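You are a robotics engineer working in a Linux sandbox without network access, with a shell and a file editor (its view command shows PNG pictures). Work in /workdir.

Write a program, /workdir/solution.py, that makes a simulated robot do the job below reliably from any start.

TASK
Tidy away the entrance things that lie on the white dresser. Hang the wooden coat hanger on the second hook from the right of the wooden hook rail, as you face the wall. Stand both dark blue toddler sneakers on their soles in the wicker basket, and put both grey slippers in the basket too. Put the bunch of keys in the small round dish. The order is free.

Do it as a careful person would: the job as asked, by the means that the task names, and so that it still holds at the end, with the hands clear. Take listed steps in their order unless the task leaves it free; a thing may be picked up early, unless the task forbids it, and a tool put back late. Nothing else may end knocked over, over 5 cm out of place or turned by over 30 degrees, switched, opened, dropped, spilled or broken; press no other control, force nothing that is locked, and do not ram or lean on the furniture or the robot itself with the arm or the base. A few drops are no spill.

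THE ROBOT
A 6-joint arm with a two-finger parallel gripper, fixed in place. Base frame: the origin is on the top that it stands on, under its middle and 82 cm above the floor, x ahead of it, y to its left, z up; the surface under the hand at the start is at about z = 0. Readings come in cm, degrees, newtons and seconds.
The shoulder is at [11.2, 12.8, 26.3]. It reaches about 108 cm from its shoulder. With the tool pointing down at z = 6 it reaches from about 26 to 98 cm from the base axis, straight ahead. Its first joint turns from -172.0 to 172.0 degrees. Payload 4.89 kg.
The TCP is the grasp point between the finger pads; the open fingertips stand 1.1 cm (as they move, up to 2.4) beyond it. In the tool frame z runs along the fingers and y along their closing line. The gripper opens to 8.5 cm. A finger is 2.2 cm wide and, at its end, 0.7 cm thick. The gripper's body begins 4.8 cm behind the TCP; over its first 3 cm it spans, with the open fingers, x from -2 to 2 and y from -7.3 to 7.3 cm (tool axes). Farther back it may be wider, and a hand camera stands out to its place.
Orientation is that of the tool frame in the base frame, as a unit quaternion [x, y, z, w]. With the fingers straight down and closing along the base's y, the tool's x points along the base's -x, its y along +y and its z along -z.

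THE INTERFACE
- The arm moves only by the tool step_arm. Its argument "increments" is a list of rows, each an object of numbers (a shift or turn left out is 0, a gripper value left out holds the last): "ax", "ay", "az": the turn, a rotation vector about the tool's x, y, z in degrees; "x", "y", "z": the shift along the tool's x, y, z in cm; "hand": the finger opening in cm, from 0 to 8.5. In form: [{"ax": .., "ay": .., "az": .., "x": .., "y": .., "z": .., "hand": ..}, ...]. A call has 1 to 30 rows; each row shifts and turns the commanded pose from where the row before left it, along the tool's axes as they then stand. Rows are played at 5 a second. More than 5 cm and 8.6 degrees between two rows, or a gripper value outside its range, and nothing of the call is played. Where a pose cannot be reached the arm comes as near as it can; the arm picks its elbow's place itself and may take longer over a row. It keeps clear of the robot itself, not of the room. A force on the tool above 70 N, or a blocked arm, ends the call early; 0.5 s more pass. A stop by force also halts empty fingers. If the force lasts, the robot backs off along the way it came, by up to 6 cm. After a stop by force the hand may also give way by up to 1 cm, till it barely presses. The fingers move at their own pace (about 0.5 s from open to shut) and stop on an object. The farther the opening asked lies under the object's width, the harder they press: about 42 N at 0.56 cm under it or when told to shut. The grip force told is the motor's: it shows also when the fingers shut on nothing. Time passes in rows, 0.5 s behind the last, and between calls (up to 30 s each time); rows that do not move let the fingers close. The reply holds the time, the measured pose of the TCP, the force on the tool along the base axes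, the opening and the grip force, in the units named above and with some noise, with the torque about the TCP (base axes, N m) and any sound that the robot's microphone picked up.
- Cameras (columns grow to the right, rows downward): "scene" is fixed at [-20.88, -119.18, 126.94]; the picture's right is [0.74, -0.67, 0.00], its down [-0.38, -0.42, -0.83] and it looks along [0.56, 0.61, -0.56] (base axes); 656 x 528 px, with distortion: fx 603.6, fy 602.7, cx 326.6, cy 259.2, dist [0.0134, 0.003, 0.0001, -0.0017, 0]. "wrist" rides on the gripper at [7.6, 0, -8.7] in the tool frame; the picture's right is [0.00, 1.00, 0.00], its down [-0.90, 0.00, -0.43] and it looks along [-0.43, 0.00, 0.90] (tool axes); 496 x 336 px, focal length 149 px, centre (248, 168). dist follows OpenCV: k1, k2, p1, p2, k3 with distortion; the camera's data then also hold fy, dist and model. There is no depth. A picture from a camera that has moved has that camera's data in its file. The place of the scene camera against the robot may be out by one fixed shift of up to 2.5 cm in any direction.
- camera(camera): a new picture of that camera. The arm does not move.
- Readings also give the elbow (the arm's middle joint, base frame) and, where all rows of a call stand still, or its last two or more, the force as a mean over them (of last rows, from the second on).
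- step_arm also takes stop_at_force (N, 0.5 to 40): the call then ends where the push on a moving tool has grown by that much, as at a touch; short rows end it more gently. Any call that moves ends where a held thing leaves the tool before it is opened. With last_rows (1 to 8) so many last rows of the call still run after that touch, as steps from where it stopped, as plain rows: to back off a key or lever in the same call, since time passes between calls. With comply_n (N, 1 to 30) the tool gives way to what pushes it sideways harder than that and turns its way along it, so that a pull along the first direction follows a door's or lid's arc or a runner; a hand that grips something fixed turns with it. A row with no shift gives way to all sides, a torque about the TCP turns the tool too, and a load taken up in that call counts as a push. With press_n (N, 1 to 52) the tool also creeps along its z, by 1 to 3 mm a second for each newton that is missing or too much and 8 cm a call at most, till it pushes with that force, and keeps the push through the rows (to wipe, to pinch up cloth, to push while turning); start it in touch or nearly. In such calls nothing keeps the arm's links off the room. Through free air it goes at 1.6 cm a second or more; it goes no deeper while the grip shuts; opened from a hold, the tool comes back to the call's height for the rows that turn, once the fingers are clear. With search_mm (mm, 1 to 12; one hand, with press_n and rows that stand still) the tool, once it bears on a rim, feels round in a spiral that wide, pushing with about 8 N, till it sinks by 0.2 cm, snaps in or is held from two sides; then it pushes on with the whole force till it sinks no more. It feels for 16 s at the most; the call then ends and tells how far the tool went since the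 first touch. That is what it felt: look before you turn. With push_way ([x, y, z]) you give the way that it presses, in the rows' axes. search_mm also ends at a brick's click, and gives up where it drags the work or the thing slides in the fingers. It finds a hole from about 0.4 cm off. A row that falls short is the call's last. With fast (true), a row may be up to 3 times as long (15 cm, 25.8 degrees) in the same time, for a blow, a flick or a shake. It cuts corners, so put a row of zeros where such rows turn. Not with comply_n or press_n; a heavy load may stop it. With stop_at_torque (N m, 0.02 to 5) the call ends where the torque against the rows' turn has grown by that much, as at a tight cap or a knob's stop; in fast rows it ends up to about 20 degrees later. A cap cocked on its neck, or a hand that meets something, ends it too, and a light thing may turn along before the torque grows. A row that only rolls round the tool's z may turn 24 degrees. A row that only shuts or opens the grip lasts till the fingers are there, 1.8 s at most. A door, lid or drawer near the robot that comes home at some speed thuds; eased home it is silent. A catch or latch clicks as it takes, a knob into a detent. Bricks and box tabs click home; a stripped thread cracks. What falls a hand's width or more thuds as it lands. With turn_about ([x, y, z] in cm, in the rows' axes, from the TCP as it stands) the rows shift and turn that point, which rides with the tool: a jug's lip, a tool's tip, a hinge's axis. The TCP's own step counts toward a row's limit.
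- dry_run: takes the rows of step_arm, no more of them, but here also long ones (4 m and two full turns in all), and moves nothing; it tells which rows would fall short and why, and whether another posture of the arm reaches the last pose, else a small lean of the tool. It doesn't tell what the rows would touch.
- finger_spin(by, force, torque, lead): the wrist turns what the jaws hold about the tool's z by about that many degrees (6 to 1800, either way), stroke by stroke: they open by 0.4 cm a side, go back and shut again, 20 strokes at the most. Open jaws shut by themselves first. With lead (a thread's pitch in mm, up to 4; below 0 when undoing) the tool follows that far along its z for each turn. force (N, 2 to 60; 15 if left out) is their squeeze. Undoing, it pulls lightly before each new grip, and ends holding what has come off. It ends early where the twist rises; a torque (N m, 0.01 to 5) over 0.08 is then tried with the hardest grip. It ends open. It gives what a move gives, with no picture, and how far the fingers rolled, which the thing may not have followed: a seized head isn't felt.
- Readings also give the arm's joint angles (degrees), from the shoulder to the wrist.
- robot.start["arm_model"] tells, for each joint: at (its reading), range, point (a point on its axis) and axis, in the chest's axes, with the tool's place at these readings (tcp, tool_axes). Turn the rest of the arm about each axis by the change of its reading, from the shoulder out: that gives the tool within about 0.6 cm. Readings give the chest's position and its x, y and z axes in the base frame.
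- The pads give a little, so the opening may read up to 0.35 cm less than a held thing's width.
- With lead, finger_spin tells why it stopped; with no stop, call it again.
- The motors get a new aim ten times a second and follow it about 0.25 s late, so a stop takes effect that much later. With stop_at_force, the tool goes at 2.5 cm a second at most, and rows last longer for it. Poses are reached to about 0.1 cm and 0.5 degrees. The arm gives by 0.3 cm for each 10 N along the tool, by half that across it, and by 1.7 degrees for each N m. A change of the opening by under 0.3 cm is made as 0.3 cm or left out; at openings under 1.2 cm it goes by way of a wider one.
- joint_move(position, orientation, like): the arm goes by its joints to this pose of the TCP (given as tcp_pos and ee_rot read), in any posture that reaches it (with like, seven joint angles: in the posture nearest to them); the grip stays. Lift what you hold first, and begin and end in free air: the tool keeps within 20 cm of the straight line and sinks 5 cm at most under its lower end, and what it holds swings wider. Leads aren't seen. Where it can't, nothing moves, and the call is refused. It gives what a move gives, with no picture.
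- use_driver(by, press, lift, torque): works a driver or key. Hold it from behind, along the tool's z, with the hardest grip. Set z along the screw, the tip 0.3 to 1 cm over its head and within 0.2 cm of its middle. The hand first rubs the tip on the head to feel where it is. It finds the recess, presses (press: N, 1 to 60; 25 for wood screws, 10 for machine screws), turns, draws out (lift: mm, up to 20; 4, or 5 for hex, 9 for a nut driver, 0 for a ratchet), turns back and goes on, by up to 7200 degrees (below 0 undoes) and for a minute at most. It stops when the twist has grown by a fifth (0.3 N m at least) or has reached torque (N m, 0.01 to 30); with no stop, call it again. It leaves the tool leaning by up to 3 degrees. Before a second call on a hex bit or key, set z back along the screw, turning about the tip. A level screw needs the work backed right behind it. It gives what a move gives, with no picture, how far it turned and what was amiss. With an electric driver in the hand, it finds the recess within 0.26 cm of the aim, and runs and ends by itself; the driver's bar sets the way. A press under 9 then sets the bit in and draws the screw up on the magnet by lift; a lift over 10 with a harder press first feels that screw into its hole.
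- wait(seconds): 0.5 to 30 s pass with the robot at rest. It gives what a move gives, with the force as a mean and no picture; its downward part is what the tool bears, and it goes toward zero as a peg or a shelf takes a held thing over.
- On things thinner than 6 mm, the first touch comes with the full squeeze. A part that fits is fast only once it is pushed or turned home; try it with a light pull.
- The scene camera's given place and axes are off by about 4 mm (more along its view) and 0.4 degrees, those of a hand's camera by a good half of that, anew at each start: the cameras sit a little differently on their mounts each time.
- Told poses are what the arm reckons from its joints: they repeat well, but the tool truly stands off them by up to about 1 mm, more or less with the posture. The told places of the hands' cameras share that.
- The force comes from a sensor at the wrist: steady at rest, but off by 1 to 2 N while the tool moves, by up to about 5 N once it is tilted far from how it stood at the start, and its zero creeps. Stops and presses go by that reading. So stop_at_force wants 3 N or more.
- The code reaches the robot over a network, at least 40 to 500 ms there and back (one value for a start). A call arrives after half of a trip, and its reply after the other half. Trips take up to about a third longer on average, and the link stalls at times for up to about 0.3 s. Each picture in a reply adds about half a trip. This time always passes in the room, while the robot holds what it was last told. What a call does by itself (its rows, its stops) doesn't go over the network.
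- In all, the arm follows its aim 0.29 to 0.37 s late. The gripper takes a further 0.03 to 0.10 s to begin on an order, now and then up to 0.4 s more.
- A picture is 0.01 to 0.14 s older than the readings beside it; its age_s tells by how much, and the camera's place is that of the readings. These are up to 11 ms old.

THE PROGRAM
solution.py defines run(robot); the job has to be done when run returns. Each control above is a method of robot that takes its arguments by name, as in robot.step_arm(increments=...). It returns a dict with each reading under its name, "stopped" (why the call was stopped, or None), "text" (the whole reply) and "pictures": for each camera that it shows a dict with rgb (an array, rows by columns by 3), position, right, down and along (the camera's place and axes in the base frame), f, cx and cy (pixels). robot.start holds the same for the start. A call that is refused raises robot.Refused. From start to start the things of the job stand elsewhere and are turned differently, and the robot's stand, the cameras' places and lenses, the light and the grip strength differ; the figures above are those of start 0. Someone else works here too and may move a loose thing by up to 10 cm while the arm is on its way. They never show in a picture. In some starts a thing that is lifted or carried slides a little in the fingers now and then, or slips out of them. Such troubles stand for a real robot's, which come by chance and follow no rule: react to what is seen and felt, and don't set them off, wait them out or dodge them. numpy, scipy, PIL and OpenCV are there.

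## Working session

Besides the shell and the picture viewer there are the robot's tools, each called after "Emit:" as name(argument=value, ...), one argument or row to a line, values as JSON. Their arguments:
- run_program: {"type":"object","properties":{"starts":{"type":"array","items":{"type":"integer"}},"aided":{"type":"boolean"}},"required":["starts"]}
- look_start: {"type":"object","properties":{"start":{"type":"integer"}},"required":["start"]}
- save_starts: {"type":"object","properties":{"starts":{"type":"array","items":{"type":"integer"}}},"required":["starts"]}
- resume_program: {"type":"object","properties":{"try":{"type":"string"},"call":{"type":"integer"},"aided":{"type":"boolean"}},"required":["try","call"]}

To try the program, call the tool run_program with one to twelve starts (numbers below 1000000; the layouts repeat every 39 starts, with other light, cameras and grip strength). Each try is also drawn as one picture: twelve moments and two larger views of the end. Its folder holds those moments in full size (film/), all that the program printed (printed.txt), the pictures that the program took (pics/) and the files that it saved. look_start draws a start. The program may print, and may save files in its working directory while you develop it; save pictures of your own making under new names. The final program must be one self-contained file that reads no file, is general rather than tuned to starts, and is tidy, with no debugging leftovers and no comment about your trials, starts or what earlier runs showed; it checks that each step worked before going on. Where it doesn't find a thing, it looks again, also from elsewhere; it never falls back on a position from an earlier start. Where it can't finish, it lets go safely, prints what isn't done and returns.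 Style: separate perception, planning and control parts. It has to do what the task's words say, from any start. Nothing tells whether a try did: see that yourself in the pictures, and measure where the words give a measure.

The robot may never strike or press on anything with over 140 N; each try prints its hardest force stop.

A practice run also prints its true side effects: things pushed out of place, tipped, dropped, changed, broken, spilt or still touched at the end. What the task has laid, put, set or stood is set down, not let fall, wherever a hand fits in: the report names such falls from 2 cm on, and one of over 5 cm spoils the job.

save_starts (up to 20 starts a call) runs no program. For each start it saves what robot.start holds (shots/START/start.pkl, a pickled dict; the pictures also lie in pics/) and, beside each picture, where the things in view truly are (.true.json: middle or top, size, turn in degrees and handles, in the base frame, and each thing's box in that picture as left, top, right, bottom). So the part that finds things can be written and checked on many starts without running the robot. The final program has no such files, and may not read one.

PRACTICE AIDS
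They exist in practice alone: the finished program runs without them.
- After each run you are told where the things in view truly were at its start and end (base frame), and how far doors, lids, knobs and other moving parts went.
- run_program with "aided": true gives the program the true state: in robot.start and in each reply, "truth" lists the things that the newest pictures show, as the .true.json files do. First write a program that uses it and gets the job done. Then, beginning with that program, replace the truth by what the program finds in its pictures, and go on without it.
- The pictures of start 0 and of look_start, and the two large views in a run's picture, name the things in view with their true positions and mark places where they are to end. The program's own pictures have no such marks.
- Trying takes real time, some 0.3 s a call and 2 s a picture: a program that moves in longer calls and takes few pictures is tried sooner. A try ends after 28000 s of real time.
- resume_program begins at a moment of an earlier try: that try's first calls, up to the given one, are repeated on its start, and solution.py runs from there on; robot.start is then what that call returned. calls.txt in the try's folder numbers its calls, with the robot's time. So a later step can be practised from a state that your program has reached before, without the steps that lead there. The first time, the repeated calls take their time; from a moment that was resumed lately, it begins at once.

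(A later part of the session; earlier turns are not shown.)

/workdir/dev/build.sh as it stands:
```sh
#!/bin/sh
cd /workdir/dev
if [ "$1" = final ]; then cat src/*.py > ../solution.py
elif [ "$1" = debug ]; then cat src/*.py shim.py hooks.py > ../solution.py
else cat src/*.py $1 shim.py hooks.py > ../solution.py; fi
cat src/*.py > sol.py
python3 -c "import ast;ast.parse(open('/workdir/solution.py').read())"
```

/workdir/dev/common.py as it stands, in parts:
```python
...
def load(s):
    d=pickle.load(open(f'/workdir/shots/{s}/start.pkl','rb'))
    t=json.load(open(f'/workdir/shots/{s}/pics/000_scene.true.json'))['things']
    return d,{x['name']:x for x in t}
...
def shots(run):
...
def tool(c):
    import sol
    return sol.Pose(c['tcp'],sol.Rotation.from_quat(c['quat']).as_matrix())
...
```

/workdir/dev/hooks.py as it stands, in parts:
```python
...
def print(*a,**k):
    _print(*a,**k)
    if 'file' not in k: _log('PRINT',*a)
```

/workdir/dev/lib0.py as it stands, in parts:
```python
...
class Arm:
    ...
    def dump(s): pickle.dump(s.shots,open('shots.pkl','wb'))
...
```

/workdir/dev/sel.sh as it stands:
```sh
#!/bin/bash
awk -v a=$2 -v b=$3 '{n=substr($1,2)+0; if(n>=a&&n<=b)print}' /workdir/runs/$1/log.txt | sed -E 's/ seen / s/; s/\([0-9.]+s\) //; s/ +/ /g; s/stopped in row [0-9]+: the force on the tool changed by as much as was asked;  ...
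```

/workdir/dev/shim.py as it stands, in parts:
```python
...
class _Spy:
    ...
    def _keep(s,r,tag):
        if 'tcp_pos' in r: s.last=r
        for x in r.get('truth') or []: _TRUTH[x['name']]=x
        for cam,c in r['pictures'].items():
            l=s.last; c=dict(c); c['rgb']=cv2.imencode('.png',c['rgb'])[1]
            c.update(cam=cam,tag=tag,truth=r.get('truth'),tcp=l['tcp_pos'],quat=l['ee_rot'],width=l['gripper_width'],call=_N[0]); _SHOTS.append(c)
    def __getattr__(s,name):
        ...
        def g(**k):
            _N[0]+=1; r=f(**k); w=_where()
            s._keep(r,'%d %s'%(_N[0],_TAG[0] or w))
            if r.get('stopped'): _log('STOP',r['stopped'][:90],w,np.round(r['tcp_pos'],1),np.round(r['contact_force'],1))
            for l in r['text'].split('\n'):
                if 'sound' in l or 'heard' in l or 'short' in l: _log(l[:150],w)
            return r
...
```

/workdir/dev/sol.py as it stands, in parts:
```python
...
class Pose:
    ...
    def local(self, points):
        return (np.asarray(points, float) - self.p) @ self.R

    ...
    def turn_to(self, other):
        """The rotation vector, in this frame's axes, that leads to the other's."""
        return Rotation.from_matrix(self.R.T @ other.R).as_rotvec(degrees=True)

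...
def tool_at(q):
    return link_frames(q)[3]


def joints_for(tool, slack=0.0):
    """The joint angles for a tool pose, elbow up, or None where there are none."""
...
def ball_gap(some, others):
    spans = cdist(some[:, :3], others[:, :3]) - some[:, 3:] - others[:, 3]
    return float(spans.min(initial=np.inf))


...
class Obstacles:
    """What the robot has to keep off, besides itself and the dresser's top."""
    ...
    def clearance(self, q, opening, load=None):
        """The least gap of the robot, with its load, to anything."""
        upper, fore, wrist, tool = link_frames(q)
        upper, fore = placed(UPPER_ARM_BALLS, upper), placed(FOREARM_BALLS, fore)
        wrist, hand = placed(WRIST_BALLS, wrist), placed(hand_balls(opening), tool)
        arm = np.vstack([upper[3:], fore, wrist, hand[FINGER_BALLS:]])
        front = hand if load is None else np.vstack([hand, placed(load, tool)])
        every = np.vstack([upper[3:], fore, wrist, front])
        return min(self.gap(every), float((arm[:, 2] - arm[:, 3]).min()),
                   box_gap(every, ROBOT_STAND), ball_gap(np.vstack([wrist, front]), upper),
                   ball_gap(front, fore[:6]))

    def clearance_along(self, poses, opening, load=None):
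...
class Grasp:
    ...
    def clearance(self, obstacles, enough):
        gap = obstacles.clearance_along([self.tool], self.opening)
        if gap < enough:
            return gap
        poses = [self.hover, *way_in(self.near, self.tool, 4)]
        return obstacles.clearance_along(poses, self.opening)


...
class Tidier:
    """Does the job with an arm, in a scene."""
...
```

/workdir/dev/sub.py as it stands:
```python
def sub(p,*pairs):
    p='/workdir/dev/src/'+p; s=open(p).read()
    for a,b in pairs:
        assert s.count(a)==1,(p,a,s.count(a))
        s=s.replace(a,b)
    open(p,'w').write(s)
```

```bash
cd /workdir/dev && for r in 015_start6 015_start8; do ./sel.sh $r 28 300 "STOP|PRINT|ttilt [1-9][0-9]|plan_|heard" "search"; echo; done
```

```text
[30] plan_shoe_drop [59.8 4.6 4.5] q [ 12 46 111 149 146 -170] tilt 56 plan_shoe_aside
[36] STOP stopped in row 2: the arm was blocked (hand on something outside); the commanded pose is n straight<move<withdraw [61.6 3.2 10.7] [ 33. -21.2 -9.4]
[36] PRINT TIPPED
[37] STOP stopped in row 1: the force on the tool passed its limit at 245 N (the readings are from a along<travel<look<look_into_basket [67.1 -0.1 6.4] [ 24.1 -
[38] STOP stopped in row 1: the force on the tool passed its limit at 178 N (the readings are from a along<travel<look<look_into_basket [59.7 -3.1 5.4] [ -3. -4
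[39] STOP stopped in row 1: the force on the tool passed its limit at 70 N (the readings are from af along<travel<look<look_into_basket [61.1 -2.9 5.5] [-0.6 -1
[44] plan_shoe_grasp [52.3 -7.4 4. ] q [-26 27 129 157 90 82] tilt 0 open 7.2 reach_for<pick<stow_shoe
[53] plan_shoe_drop [61.6 42.2 4.9] q [ 26 45 89 134 90 115] tilt 0 plan_shoe_in_basket<plan<stow_shoe
[55] plan_shoe_drop [61.6 42.2 4.8] q [ 26 45 88 134 90 116] tilt 0 plan_shoe_in_basket<plan<stow_shoe
[58] STOP touch straight<move<set_down<stow_shoe [61.8 42.1 5.7] [-0.2 0.1 1.1]
[62] plan_shoe_grasp [53. 16.6 4. ] q [ 4 29 125 154 90 -66] tilt 0 open 7.2 reach_for<pick
[64] plan_shoe_grasp [52.3 15.7 4. ] q [ 3 29 126 155 90 -70] tilt 0 open 7.2 reach_for<pick
[73] plan_shoe_drop [52.3 4.5 4.5] q [ 15 44 121 149 149 18] tilt 60 plan_shoe_aside
[76] STOP stopped in row 2: the force on the tool passed its limit at 211 N (the readings are from a fingers [56.9 2. 11.6] [ -8.4 -24.2 -28. ]
[77] STOP stopped in row 1: the force on the tool passed its limit at 337 N (the readings are from a straight [53.6 -3.3 6.7] [ 31. -33.1 -31.6]
[78] STOP stopped in row 1: the force on the tool passed its limit at 149 N (the readings are from a straight<move<withdraw [52.8 -4. 5.9] [-49.9 -24.6 -47.8]
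[79] STOP stopped in row 4: the force on the tool passed its limit at 185 N (the readings are from a straight<move<withdraw [52.3 -2.7 7.4] [ 23.2 -28.2 -27.2]
[79] PRINT TIPPED
[80] STOP stopped in row 2: the force on the tool passed its limit at 162 N (the readings are from a along<travel<look<look_into_basket [51.6 -3.5 6. ] [ 1.8 -6
[81] STOP stopped in row 2: the force on the tool passed its limit at 111 N (the readings are from a along<travel<look<look_into_basket [51. -3.4 5.9] [ 2.7 -2.
[82] STOP stopped in row 3: the force on the tool passed its limit at 118 N (the readings are from a along<travel<look<look_into_basket [50.6 -4.6 5.7] [ -6.2 -
[83] STOP stopped in row 3: the force on the tool passed its limit at 167 N (the readings are from a along<travel<look<look_into_basket [50.9 -5.6 6. ] [-24.8 6
[84] STOP stopped in row 3: the force on the tool passed its limit at 107 N (the readings are from a along<travel<look<look_into_basket [50.5 -6.3 5.9] [-12.9 -
[89] plan_shoe_grasp [63.2 1.3 4. ] q [-12 35 112 147 90 -40] tilt 0 open 7.2 reach_for<pick<stow_shoe
[98] plan_shoe_drop [69.4 46.1 5. ] q [ 26 55 69 124 90 -63] tilt 0 plan_shoe_in_basket<plan<stow_shoe
[100] plan_shoe_drop [69.4 46.1 5. ] q [ 26 55 69 124 90 -63] tilt 0 plan_shoe_in_basket<plan<stow_shoe
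[103] STOP touch straight<move<set_down<stow_shoe [69.6 46.2 5.9] [0. 0.9 0.8]
[107] PRINT Not done: hanger, slipper, slipper, keys.

[29] plan_shoe_drop [50.3 3. 4.5] q [ 13 42 120 137 147 -154] tilt 60 plan_shoe_aside
[33] STOP stopped in row 2: the force on the tool passed its limit at 169 N (the readings are from a straight [50.4 -1.2 9.8] [-10.9 -36.7 -16.4]
[34] STOP stopped in row 7: the force on the tool passed its limit at 171 N (the readings are from a straight<move<withdraw [46. 0.2 12.4] [ -8.6 -46. -47.2]
[35] PRINT TIPPED
[40] plan_shoe_grasp [48.6 -6.5 4. ] q [-27 24 136 160 90 100] tilt 0 open 7.2 reach_for<pick<stow_shoe
[49] plan_shoe_drop [58.4 42.4 5. ] q [ 28 43 93 136 90 117] tilt 0 plan_shoe_in_basket<plan<stow_shoe
[51] plan_shoe_drop [58.4 42.5 5.3] q [ 26 42 96 141 85 116] tilt 6 plan_shoe_in_basket<plan<stow_shoe
[54] STOP touch straight<move<set_down<stow_shoe [58.3 42.5 5.1] [-0.7 0.3 -1. ]
[58] plan_shoe_grasp [49. 22.4 4. ] q [ 11 28 127 155 90 -49] tilt 0 open 7.2 reach_for<pick
[67] plan_shoe_drop [49. 18.2 5.1] q [ 34 53 127 194 156 -3] tilt 66 plan_shoe_aside
[73] PRINT TIPPED
[93] plan_shoe_grasp [56.3 13.8 4. ] q [ 0 31 121 152 90 -4] tilt 0 open 7.2 reach_for<pick<stow_shoe
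[96] PRINT Trouble: the arm did not arrive.
[117] plan_shoe_grasp [56.3 13.7 4. ] q [ 0 31 121 152 90 -4] tilt 0 open 7.2 reach_for<pick<stow_shoe
[120] PRINT Trouble: the arm did not arrive.
[141] plan_shoe_grasp [56.3 13.7 4. ] q [ 0 31 121 152 90 -3] tilt 0 open 7.2 reach_for<pick<stow_shoe
[144] PRINT Trouble: the arm did not arrive.
[148] STOP stopped in row 6: the arm was blocked (arm near the robot's body); the commanded pose is n along<travel<look<look_into_basket [54.8 23.2 24.7] [29.4 
[149] STOP stopped in row 3: the force on the tool passed its limit at 79 N (the readings are from af along<travel<look<look_into_basket [56.4 22.6 24.5] [ 38.7
[150] STOP stopped in row 2: the force on the tool passed its limit at 299 N (the readings are from a along<travel<look<look_into_basket [59.3 13.8 14.2] [ 11.7
[151] STOP stopped in row 2: the force on the tool passed its limit at 239 N (the readings are from a along<travel<look<look_into_basket [59.6 11.6 12.7] [ 51.2
[152] STOP stopped in row 2: the force on the tool passed its limit at 103 N (the readings are from a along<travel<look<look_into_basket [62.7 8.8 10.6] [ 30. -
[153] STOP stopped in row 4: the force on the tool passed its limit at 198 N (the readings are from a along<travel<look<look_into_basket [62.4 3. 9.9] [ 37.1 -5
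[154] STOP stopped in row 2: the force on the tool passed its limit at 89 N (the readings are from af along<travel<look<look_into_basket [60.8 3.1 10.6] [ 16.3 
[156] STOP stopped in row 3: the force on the tool passed its limit at 201 N (the readings are from a along<travel<look<find [59.6 0.3 9.8] [ 9.7 -34.8 -13.4]
[157] STOP stopped in row 2: the force on the tool passed its limit at 341 N (the readings are from a along<travel<look<find [59.2 -3.9 5.7] [ -4.5 -19.6 3. ]
[158] STOP stopped in row 3: the force on the tool passed its limit at 192 N (the readings are from a along<travel<look<find [58.8 -5.9 5.9] [ -0.9 -33.6 -5.8]
[159] STOP stopped in row 3: the force on the tool passed its limit at 76 N (the readings are from af along<travel<look<find [58.8 -6.5 5.8] [ 17.8 -10.5 -11.3]
[161] PRINT Not done: hanger, sneaker, slipper, slipper, keys.
```

```bash
cd /workdir/runs && ls 015_start6 && sed -n '30,42p' 015_start6/calls.txt | cut -c1-260; echo; sed -n '30,38p;68,78p;92,98p' 015_start8/calls.txt | cut -c1-260; echo; /workdir/dev/sel.sh 015_start8 68 100 "reach|short|PRINT|STOP" "refine|search" 260
```

```text
calls.txt
clutter20.npy
film
film.png
log.txt
pics
printed.txt
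shots.pkl
solution.py
30 64.6 s camera
31 68.2 s step_arm
32 70.3 s step_arm
33 71.8 s step_arm
34 72.7 s step_arm
35 73.6 s step_arm
36 74.4 s step_arm
37 75.3 s step_arm
38 76.7 s step_arm
39 77.4 s step_arm
40 82.4 s step_arm
41 83.3 s step_arm
42 83.4 s camera

30 69.4 s step_arm
31 71.3 s step_arm
32 73.0 s step_arm
33 74.6 s step_arm
34 78.0 s step_arm
35 80.8 s step_arm
36 86.0 s step_arm
37 90.9 s step_arm
38 91.2 s camera
68 156.2 s step_arm
69 158.3 s step_arm
70 160.0 s step_arm
71 161.5 s step_arm
72 162.6 s step_arm
73 163.7 s step_arm
74 165.1 s step_arm
75 166.4 s step_arm
76 167.6 s step_arm
77 169.0 s step_arm
78 170.2 s step_arm
92 187.2 s step_arm
93 187.5 s camera
94 189.6 s step_arm
95 191.0 s step_arm
96 192.2 s step_arm
97 194.1 s wait
98 196.1 s step_arm

[69] out of reach, approached as far as the arm can: row 6 (row 6: joint 5 at its end (1 is at the shoulder); short by 0.6 cm and 3.0 degrees) straight<move
[71] out of reach, approached as far as the arm can: row 3 (row 3: joint 5 at its end (1 is at the shoulder); short by 1.8 cm and 3.0 degrees) straight
[72] out of reach, approached as far as the arm can: row 1 (row 1: the arm would meet the robot's body; short by 0.5 cm and 0.0 degrees) straight<move<withdraw
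[73] out of reach, approached as far as the arm can: row 1 (row 1: the arm would meet the robot's body; short by 0.7 cm and 0.0 degrees) straight<move<withdraw
[73] PRINT TIPPED
[74] out of reach, approached as far as the arm can: row 1 (row 1: the arm would meet the robot's body; short by 1.3 cm and 0.0 degrees) along<travel<look<look_into_basket
[75] out of reach, approached as far as the arm can: row 1 (row 1: the arm would meet the robot's body; short by 1.3 cm and 0.0 degrees) along<travel<look<look_into_basket
[76] out of reach, approached as far as the arm can: row 1 (row 1: the arm would meet the robot's body; short by 1.3 cm and 0.0 degrees) along<travel<look<look_into_basket
[77] out of reach, approached as far as the arm can: row 1 (row 1: the arm would meet the robot's body; short by 1.3 cm and 0.0 degrees) along<travel<look<look_into_basket
[78] out of reach, approached as far as the arm can: row 1 (row 1: the arm would meet the robot's body; short by 1.3 cm and 0.0 degrees) along<travel<look<look_into_basket
[79] out of reach, approached as far as the arm can: row 1 (row 1: the arm would meet the robot's body; short by 1.3 cm and 0.0 degrees) along<travel<look<look_into_basket
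[80] out of reach, approached as far as the arm can: row 1 (row 1: the arm would meet the robot's body; short by 1.3 cm and 0.0 degrees) along<travel<look<look_into_basket
[81] out of reach, approached as far as the arm can: row 1 (row 1: the arm would meet the robot's body; short by 1.3 cm and 0.0 degrees) along<travel<look<look_into_basket
[82] out of reach, approached as far as the arm can: row 1 (row 1: the arm would meet the robot's body; short by 1.3 cm and 0.0 degrees) along<travel<look<look_into_basket
[84] out of reach, approached as far as the arm can: row 1 (row 1: the arm would meet the robot's body; short by 1.3 cm and 0.0 degrees) along<travel<look<find
[85] out of reach, approached as far as the arm can: row 1 (row 1: the arm would meet the robot's body; short by 1.3 cm and 0.0 degrees) along<travel<look<find
[86] out of reach, approached as far as the arm can: row 1 (row 1: the arm would meet the robot's body; short by 1.3 cm and 0.0 degrees) along<travel<look<find
[87] out of reach, approached as far as the arm can: row 1 (row 1: the arm would meet the robot's body; short by 1.3 cm and 0.0 degrees) along<travel<look<find
[88] out of reach, approached as far as the arm can: row 1 (row 1: the arm would meet the robot's body; short by 1.3 cm and 0.0 degrees) along<travel<look<find
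[89] out of reach, approached as far as the arm can: row 1 (row 1: the arm would meet the robot's body; short by 1.3 cm and 0.0 degrees) along<travel<look<find
[90] out of reach, approached as far as the arm can: row 1 (row 1: the arm would meet the robot's body; short by 1.3 cm and 0.0 degrees) along<travel<look<find
[91] out of reach, approached as far as the arm can: row 1 (row 1: the arm would meet the robot's body; short by 1.3 cm and 0.0 degrees) along<travel<look<find
[92] out of reach, approached as far as the arm can: row 1 (row 1: the arm would meet the robot's body; short by 1.3 cm and 0.0 degrees) along<travel<look<find
[93] plan_shoe_grasp [56.3 13.8 4. ] q [ 0 31 121 152 90 -4] tilt 0 open 7.2 reach_for<pick<stow_shoe
[94] out of reach, approached as far as the arm can: row 1 (row 1: the arm would meet the robot's body; short by 1.3 cm and 0.0 degrees) along<travel<reach_for<pick
[95] out of reach, approached as far as the arm can: row 2 (row 2: the arm would meet the robot's body; short by 2.6 cm and 0.0 degrees) along<travel<reach_for<pick
[96] out of reach, approached as far as the arm can: row 1 (row 1: the arm would meet the robot's body; short by 1.3 cm and 0.0 degrees) along<travel<reach_for<pick
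[96] PRINT Trouble: the arm did not arrive.
[98] out of reach, approached as far as the arm can: row 1 (row 1: the arm would meet the robot's body; short by 1.3 cm and 0.0 degrees) along<travel<look<look_into_basket
[99] out of reach, approached as far as the arm can: row 1 (row 1: the arm would meet the robot's body; short by 0.8 cm and 0.0 degrees) along<travel<look<look_into_basket
[100] out of reach, approached as far as the arm can: row 1 (row 1: the arm would meet the robot's body; short by 1.3 cm and 0.0 degrees) along<travel<look<look_into_basket
```

View /workdir/runs/015_start8/film.png

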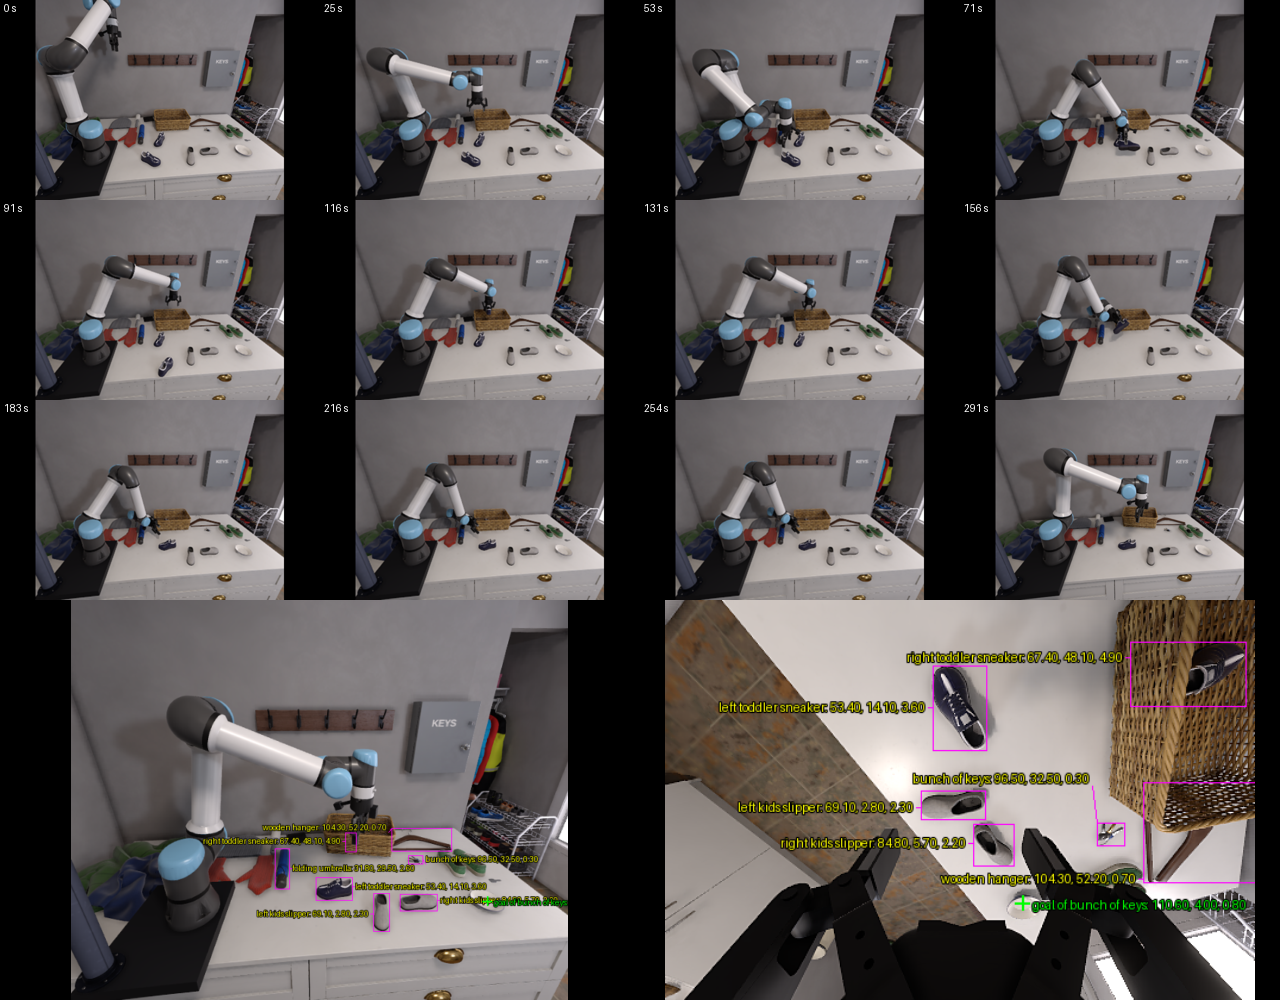

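```bash
cd /workdir/dev && python3 - <<'E'
from common import *
import sol
from sol import *
for c in shots('015_start8'):
    if c['cam']=='wrist' and c['call'] in (67,83,93,118):
        t=tool(c); q=joints_for(t,30); print(c['call'],t.p,None if q is None else q.round(), None if q is None else round(Obstacles().clearance(q,8.5),1))
Q={}
for d in sorted(glob.glob('/workdir/runs/01[23]*')):
    for c in shots(d.split('/')[-1]):
        if c['cam']=='wrist':
            q=joints_for(tool(c),30); w=c['tag'].split(' ',1)[-1]; w='<'.join(w.split('<')[:2])
            if q is not None: Q.setdefault(w,[]).append(q)
for w,v in Q.items(): print('%-32s'%w,np.min(v,0).round().astype(int),np.max(v,0).round().astype(int))
E
grep -h "short" ../runs/013*/log.txt | cut -c1-250; python3 - <<'E'
import pickle
d=pickle.load(open('/workdir/shots/0/start.pkl','rb'))
for j in d['arm_model']['joints'] if 'joints' in d['arm_model'] else [d['arm_model']]: print(j)
E
```

```text
67 [49.23 22.42 19.85] [ 12.   8. 120. 128.  90. -48.] 11.2
83 [47.17 20.79 11.77] [ 40.  42. 125. 144. 169.  33.] 5.0
93 [47.17 20.79 11.77] [ 40.  42. 125. 144. 169.  33.] 5.0
start                            [-92  -8  22  29  90 -92] [-22  10  49  42  90 -22]
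find_basket_and_rail<tidy        [-22  -8  49  41  90 -92] [-22  -8  49  41  90  48]
look<find_basket_and_rail        [-54   4  75  44  17  -7] [-37  12  80 174  34  54]
look<survey                      [ -91  -39   21   88   76 -107] [-15  59 132 111  99 119]
reach_for<pick                   [ -98  -13   25  101   79 -169] [ 39  74 153 157  99 171]
still_there<reach_for            [ -62    9   29  112   79 -152] [ 39  76 143 169  97 171]
still_there<pick                 [ -62   22   22  124   84 -151] [ 38  83 140 182  97 167]
stow_shoe<attempt                [ -61   -3   70   97   82 -151] [-21  40 132 136  94 134]
look<find                        [-102  -17   17   69   77 -171] [ 29  66 140 159  93 169]
hang_hanger<attempt              [ -45   12   18  111   22 -159] [-25  73 103 216  84 163]
look<check_hanger                [-48   6  42  76  16 -82] [-37  27  93 175 142 108]
reach_for<put_keys_in_dish       [ -39   59   24  104   80 -122] [-33  72  44 113  90 151]
still_there<put_keys_in_dish     [ -36   66   31  114   85 -122] [-33  75  47 117  90 155]
slide_keys<put_keys_in_dish      [-36  55  47 108  85 149] [-34  58  53 117  87 153]
put_keys_in_dish<attempt         [-56  70  33 133  86 172] [-56  70  33 133  86 172]
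look<check_keys                  [-58  -9  27  96  88 146] [-34  70 151 133  96 158]
look<tidy                        [-26  25  91 116  90 124] [-26  25  91 116  90 124]
find_basket<tidy                 [ -92   -5   22   29   90 -161] [-77  11  47  42  90  -7]
look<find_wall                   [ -65   -9   49   39   15 -110] [-25  23 102 177 151  61]
pick<stow_shoe                   [ -68  -19   22   95   79 -163] [-13  76 155 174  98 170]
stow_shoe<work_on                [ -54   27   72   91   70 -143] [-18  43  94 146 104 117]
check_shoe<work_on               [ -53   26   70   94   76 -139] [-19  43  95 148 105 119]
pick<hang_hanger                 [-98  10  15 110  85 115] [-27  83 126 157  90 168]
hang_hanger<work_on              [ -46   -5   91  143   16 -157] [-42  21 117 197 137 149]
reach_for<pick_keys              [ -79   -7   19   91   90 -134] [-37  76 151 163  90 149]
pick_keys<put_keys_in_dish       [ -79   22   24  102   90 -135] [-37  78 151 173  90 150]
put_keys_in_dish<work_on         [-56 -12  16  99  85 155] [-33  73 148 137  90 173]
look<inspect                     [ -47   24   82  113   90 -137] [-26  31  93 117  90 124]
check_shoe<inspect               [ -47   24   82  113   90 -137] [-26  31  93 117  90 124]
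[5] out of reach, approached as far as the arm can: row 13 (row 13: the arm would meet the robot's body; short by 0.6 cm and 1.0 degrees) along<travel<look<find_wall
{'at': [-22.35, -7.82, 0.0, 48.79, 41.0, 89.99, -22.36], 'range': [[-170.0, 170.0], [-95.0, 112.0], [0.0, 0.0], [2.0, 164.0], [-66.0, 273.0], [-170.0, 170.0], [-175.0, 175.0]], 'point': [[6.0, 0.0, 0.0], [11.25, 12.76, 0.0], [11.25, 12.76, 0.0], [0.92, 2.85, 42.11], [24.69, -6.93, 71.71], [29.52, 4.82, 71.71], [38.77, 1.02, 61.71]], 'axis': [[0.0, 0.0, 1.0], [0.3802, 0.9249, 0.0], [0.0, 0.0, 0.0], [0.3802, 0.9249, 0.0], [-0.3802, -0.9249, 0.0], [-0.9249, 0.3802, -0.0006], [0.0006, -0.0001, -1.0]], 'slides': [False, False, False, False, False, False, False], 'tcp': [38.78, 1.02, 47.51], 'tool_axes': [[-1.0, -0.0003, -0.0006], [-0.0003, 1.0, -0.0001], [0.0006, -0.0001, -1.0]]}
```

```bash
cd /workdir/dev && python3 - <<'E'
from sub import sub
sub('40_planning.py',
('''                   ball_gap(front, fore[:6]))
''','''                   ball_gap(front, fore[:6]), ball_gap(front, fore[6:]) + 0.8)
'''))
E
cat > x_dry.py <<'E'

def _tidy(self):
    import re
    arm=self.arm; rng=np.random.default_rng(3); out=[]; O=Obstacles()
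    while len(out)<420:
        q=np.array([rng.uniform(-110,60),rng.uniform(-40,85),rng.uniform(15,160),rng.uniform(20,230),rng.choice([rng.uniform(12,165),rng.uniform(125,165)]),rng.uniform(-170,170)])
        Q=np.linspace(arm.joints,q,31)
        if tool_at(q).p[2]<3 or O.clearance(q,8.5)<-2 or min(O.clearance(x,8.5) for x in Q[:24:3])<0: continue
        P=[tool_at(x) for x in Q]; P[0]=arm.pose
        rows=[dict(zip(("x","y","z","ax","ay","az"),map(float,[*a.local(b.p),*a.turn_to(b)]))) for a,b in zip(P,P[1:])]
        try: t=arm.robot.dry_run(increments=rows)['text']
        except arm.robot.Refused as e: continue
        out.append((Q,t))
    _pickle.dump(out,open('dry.pkl','wb'))
Tidier.tidy=_tidy
E
./build.sh x_dry.py; python3 - <<'E'
import sys; sys.path.insert(0,'/workdir/dev')
from sol import *
print(Obstacles().clearance(np.array([40,42,125,144,169,33.]),8.5))
E
sed -i "s/if 'sound' in l or 'heard' in l or 'short' in l:/if name!='dry_run' and ('sound' in l or 'heard' in l or 'short' in l):/; s/_log('STOP',r\['stopped'\]\[:90\],w,np.round(r\['tcp_pos'\],1),np.round(r\['contact_force'\],1))/_log('STOP',r['stopped'][:90],w,np.round(r['tcp_pos'],1),np.round(r['contact_force'],1),np.round(r['joint angles']).astype(int))/; s/for cam,c in r\['pictures'\].items():/for cam,c in (r.get('pictures') or {}).items():/" shim.py; ./build.sh x_dry.py
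```

```text
1.6245088268641175
```

Emit:
run_program(
  starts=[8],
  aided=true,
)

```text
start 8: the program ran to its end; ended at 128 s after 420 calls; force stops 0; side effects: none; picture: runs/016_start8/film.png
truly, at the start (base frame, cm): wooden hanger middle [98.1, 50.6, 0.7], turned 0.0 degrees; fourth hook rail hook top [69.0, 59.4, 66.8], turned 0.0 degrees; right toddler sneaker middle [39.8, 1.2, 3.6], turned -27.0 degrees; basket top [62.0, 45.0, 0.8], turned 0.0 degrees; left toddler sneaker middle [47.9, 20.3, 3.6], turned -121.0 degrees; left kids slipper middle [69.1, 2.8, 2.3], turned -106.0 degrees; right kids slipper middle [84.8, 5.7, 2.2], turned 6.0 degrees; bunch of keys middle [96.5, 32.5, 0.3], turned 135.0 degrees; key dish top [110.6, 4.0, 0.8], turned 115.0 degrees
truly, at the end (base frame, cm): wooden hanger middle [98.1, 50.6, 0.7], turned 0.0 degrees; fourth hook rail hook top [69.0, 59.4, 66.8], turned 0.0 degrees; right toddler sneaker middle [39.8, 1.2, 3.6], turned -27.0 degrees; basket top [62.0, 45.0, 0.8], turned 0.0 degrees; left toddler sneaker middle [47.9, 20.3, 3.6], turned -121.0 degrees; left kids slipper middle [69.1, 2.8, 2.3], turned -106.0 degrees; right kids slipper middle [84.8, 5.7, 2.2], turned 6.0 degrees; bunch of keys middle [96.5, 32.5, 0.3], turned 135.0 degrees; key dish top [110.6, 4.0, 0.8], turned 115.0 degrees
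Not done: hanger, sneaker, sneaker, slipper, slipper, keys.
```

```bash
cd /workdir/dev; wc -l src/*; cat build.sh; cat src/00_head.py src/10_geometry.py
```

```text
   18 src/00_head.py
  187 src/10_geometry.py
  189 src/20_things.py
  438 src/30_perception.py
  147 src/35_scene.py
  461 src/40_planning.py
  106 src/50_control.py
  439 src/60_job.py
 1985 total
#!/bin/sh
cd /workdir/dev
if [ "$1" = final ]; then cat src/*.py > ../solution.py
elif [ "$1" = debug ]; then cat src/*.py shim.py hooks.py > ../solution.py
else cat src/*.py $1 shim.py hooks.py > ../solution.py; fi
cat src/*.py > sol.py
python3 -c "import ast;ast.parse(open('/workdir/solution.py').read())"
"""Tidy the entrance things on the dresser.

The hanger goes on the second hook from the right, the sneakers and slippers
into the basket, the keys into the dish.  The file has these parts: geometry,
the shapes of the things, perception, planning, control, and the job itself.
Lengths are in cm, angles in degrees, places in the robot's base frame.
"""
import itertools
from contextlib import suppress
from dataclasses import dataclass, field, replace
from functools import partial

import cv2
import numpy as np
from scipy import ndimage
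from scipy.spatial.distance import cdist
from scipy.spatial.transform import Rotation


# =============================================================================
# Geometry
# =============================================================================

UP = np.array([0.0, 0.0, 1.0])


def sin(angle):
    return np.sin(np.radians(angle))


def cos(angle):
    return np.cos(np.radians(angle))


def rot_x(angle):
    c, s = cos(angle), sin(angle)
    return np.array([[1, 0, 0], [0, c, -s], [0, s, c]])


def rot_y(angle):
    c, s = cos(angle), sin(angle)
    return np.array([[c, 0, s], [0, 1, 0], [-s, 0, c]])


def rot_z(angle):
    c, s = cos(angle), sin(angle)
    return np.array([[c, -s, 0], [s, c, 0], [0, 0, 1]])


def heading(angle):
    return np.array([cos(angle), sin(angle), 0.0])


def bearing(vector):
    return float(np.degrees(np.arctan2(vector[1], vector[0])))


def wrap(angle):
    return (angle + 180.0) % 360.0 - 180.0


def unit(vector):
    vector = np.asarray(vector, float)
    return vector / (np.linalg.norm(vector, axis=-1, keepdims=True) + 1e-12)


def apart(a, b):
    """The level distance between two points."""
    return float(np.hypot(a[0] - b[0], a[1] - b[1]))


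class Pose:
    """A frame: its origin p and its axes, the columns of R."""

    def __init__(self, p=(0, 0, 0), R=None):
        self.p = np.array(p, float)
        self.R = np.eye(3) if R is None else np.array(R, float)

    @staticmethod
    def flat(x, y, yaw, z=0.0):
        return Pose((x, y, z), rot_z(yaw))

    @property
    def yaw(self):
        return bearing(self.R[:, 0])

    @property
    def tilt(self):
        """How far its z leans from the vertical."""
        return float(np.degrees(np.arccos(np.clip(self.R[2, 2], -1, 1))))

    def __matmul__(self, other):
        return Pose(self.p + self.R @ other.p, self.R @ other.R)

    def inverse(self):
        return Pose(-self.R.T @ self.p, self.R.T)

    def world(self, points):
        return np.asarray(points, float) @ self.R.T + self.p

    def local(self, points):
        return (np.asarray(points, float) - self.p) @ self.R

    def moved(self, shift):
        return Pose(self.p + shift, self.R)

    def back(self, distance):
        """The frame drawn back along its own z."""
        return self.moved(-distance * self.R[:, 2])

    def turn_to(self, other):
        """The rotation vector, in this frame's axes, that leads to the other's."""
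        return Rotation.from_matrix(self.R.T @ other.R).as_rotvec(degrees=True)

    def gap(self, other):
        """Distance and angle to another frame."""
        return (float(np.linalg.norm(other.p - self.p)),
                float(np.linalg.norm(self.turn_to(other))))

    def toward(self, other, share):
        turn = Rotation.from_rotvec(share * self.turn_to(other), degrees=True)
        return Pose(self.p + share * (other.p - self.p), self.R @ turn.as_matrix())


@dataclass
class Box:
    """A box that spans low..high in a frame."""
    frame: Pose
    low: tuple
    high: tuple

    def distance(self, points):
        local = self.frame.local(points)
        out = np.maximum(np.subtract(self.low, local), local - self.high)
        return np.linalg.norm(np.maximum(out, 0), axis=-1) + np.minimum(out.max(-1), 0)

    def floor(self, cell):
        """A table of points over its bottom face."""
        xs, ys = (np.arange(self.low[axis], self.high[axis], cell) for axis in (0, 1))
        return self.frame.world(np.stack(np.meshgrid(xs, ys, self.low[2]), -1)[:, :, 0])


# ---- The arm and the hand ---------------------------------------------------

SHOULDER = np.array([6.0, 0.0, 26.3])     # on the first joint's axis
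UPPER_ARM, FOREARM, SIDE_OFFSET, WRIST_LINK, TOOL_LENGTH = 42.5, 39.2, 13.4, 10.0, 24.2
JOINT_RANGE = np.array([[-168, 168], [-45, 108], [11, 160],
                        [-62, 270], [9, 166], [-173.5, 173.5]], float)
TOOL_DOWN = np.diag([-1.0, 1.0, -1.0])
LENS = np.array([7.6, 0.0, -8.7])         # the wrist camera in the tool frame
FULL_OPENING = 8.5
FINGER_HALF_WIDTH = 1.1


def link_frames(q):
    """Frames of upper arm, forearm, wrist and tool at the joint angles q."""
    swing = rot_z(q[0])
    upper = Pose(SHOULDER, swing @ rot_y(q[1]))
    fore = upper @ Pose((0, 0, UPPER_ARM), rot_y(q[2]))
    wrist = fore @ Pose((0, SIDE_OFFSET, FOREARM), rot_y(-q[3]))
    tool = wrist @ Pose((WRIST_LINK, 0, 0), rot_x(90 - q[4]) @ TOOL_DOWN @ rot_z(q[5]))
    return upper, fore, wrist, tool.back(-TOOL_LENGTH)


def tool_at(q):
    return link_frames(q)[3]


def joints_for(tool, slack=0.0):
    """The joint angles for a tool pose, elbow up, or None where there are none."""
    centre = tool.back(TOOL_LENGTH).p - SHOULDER
    radius = np.hypot(centre[0], centre[1])
    if radius < SIDE_OFFSET + 2:
        return None
    q1 = wrap(bearing(centre) - np.degrees(np.arcsin(SIDE_OFFSET / radius)))
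    swing = rot_z(q1)
    along = swing.T @ tool.R[:, 2]
    q5 = np.degrees(np.arccos(np.clip(along[1], -1, 1)))
    pitch = bearing((-along[2], -along[0]))
    x, _, z = swing.T @ centre - WRIST_LINK * rot_y(pitch)[:, 0]
    bend = (x * x + z * z - UPPER_ARM ** 2 - FOREARM ** 2) / (2 * UPPER_ARM * FOREARM)
    if abs(bend) > 1:
        return None
    q3 = np.degrees(np.arccos(bend))
    q2 = bearing((z, x)) - bearing((UPPER_ARM + FOREARM * bend, FOREARM * sin(q3)))
    q4 = (q2 + q3 - pitch + 76) % 360 - 76
    roll = (swing @ rot_y(pitch) @ rot_x(90 - q5) @ TOOL_DOWN).T @ tool.R
    q = np.array([q1, q2, q3, q4, q5, bearing(roll[:, 0])])
    inside = (q >= JOINT_RANGE[:, 0] - slack) & (q <= JOINT_RANGE[:, 1] + slack)
    return q if inside.all() else None


def fingertip(opening):
    """How far the fingertips stand beyond the TCP; they swing forward as they shut."""
    return np.sqrt(5.715 ** 2 - (opening / 2 - 0.65) ** 2) - 3.34


def tool_axes(yaw, pitch=0.0, lean=0.0):
    """Axes of a tool that points down with its camera toward yaw.

    Pitch swings the fingers toward the camera's side, which lifts the camera;
    lean swings them to the left of it.
    """
    return rot_z(yaw) @ rot_x(lean) @ rot_y(-pitch) @ np.diag([1.0, -1.0, -1.0])
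```

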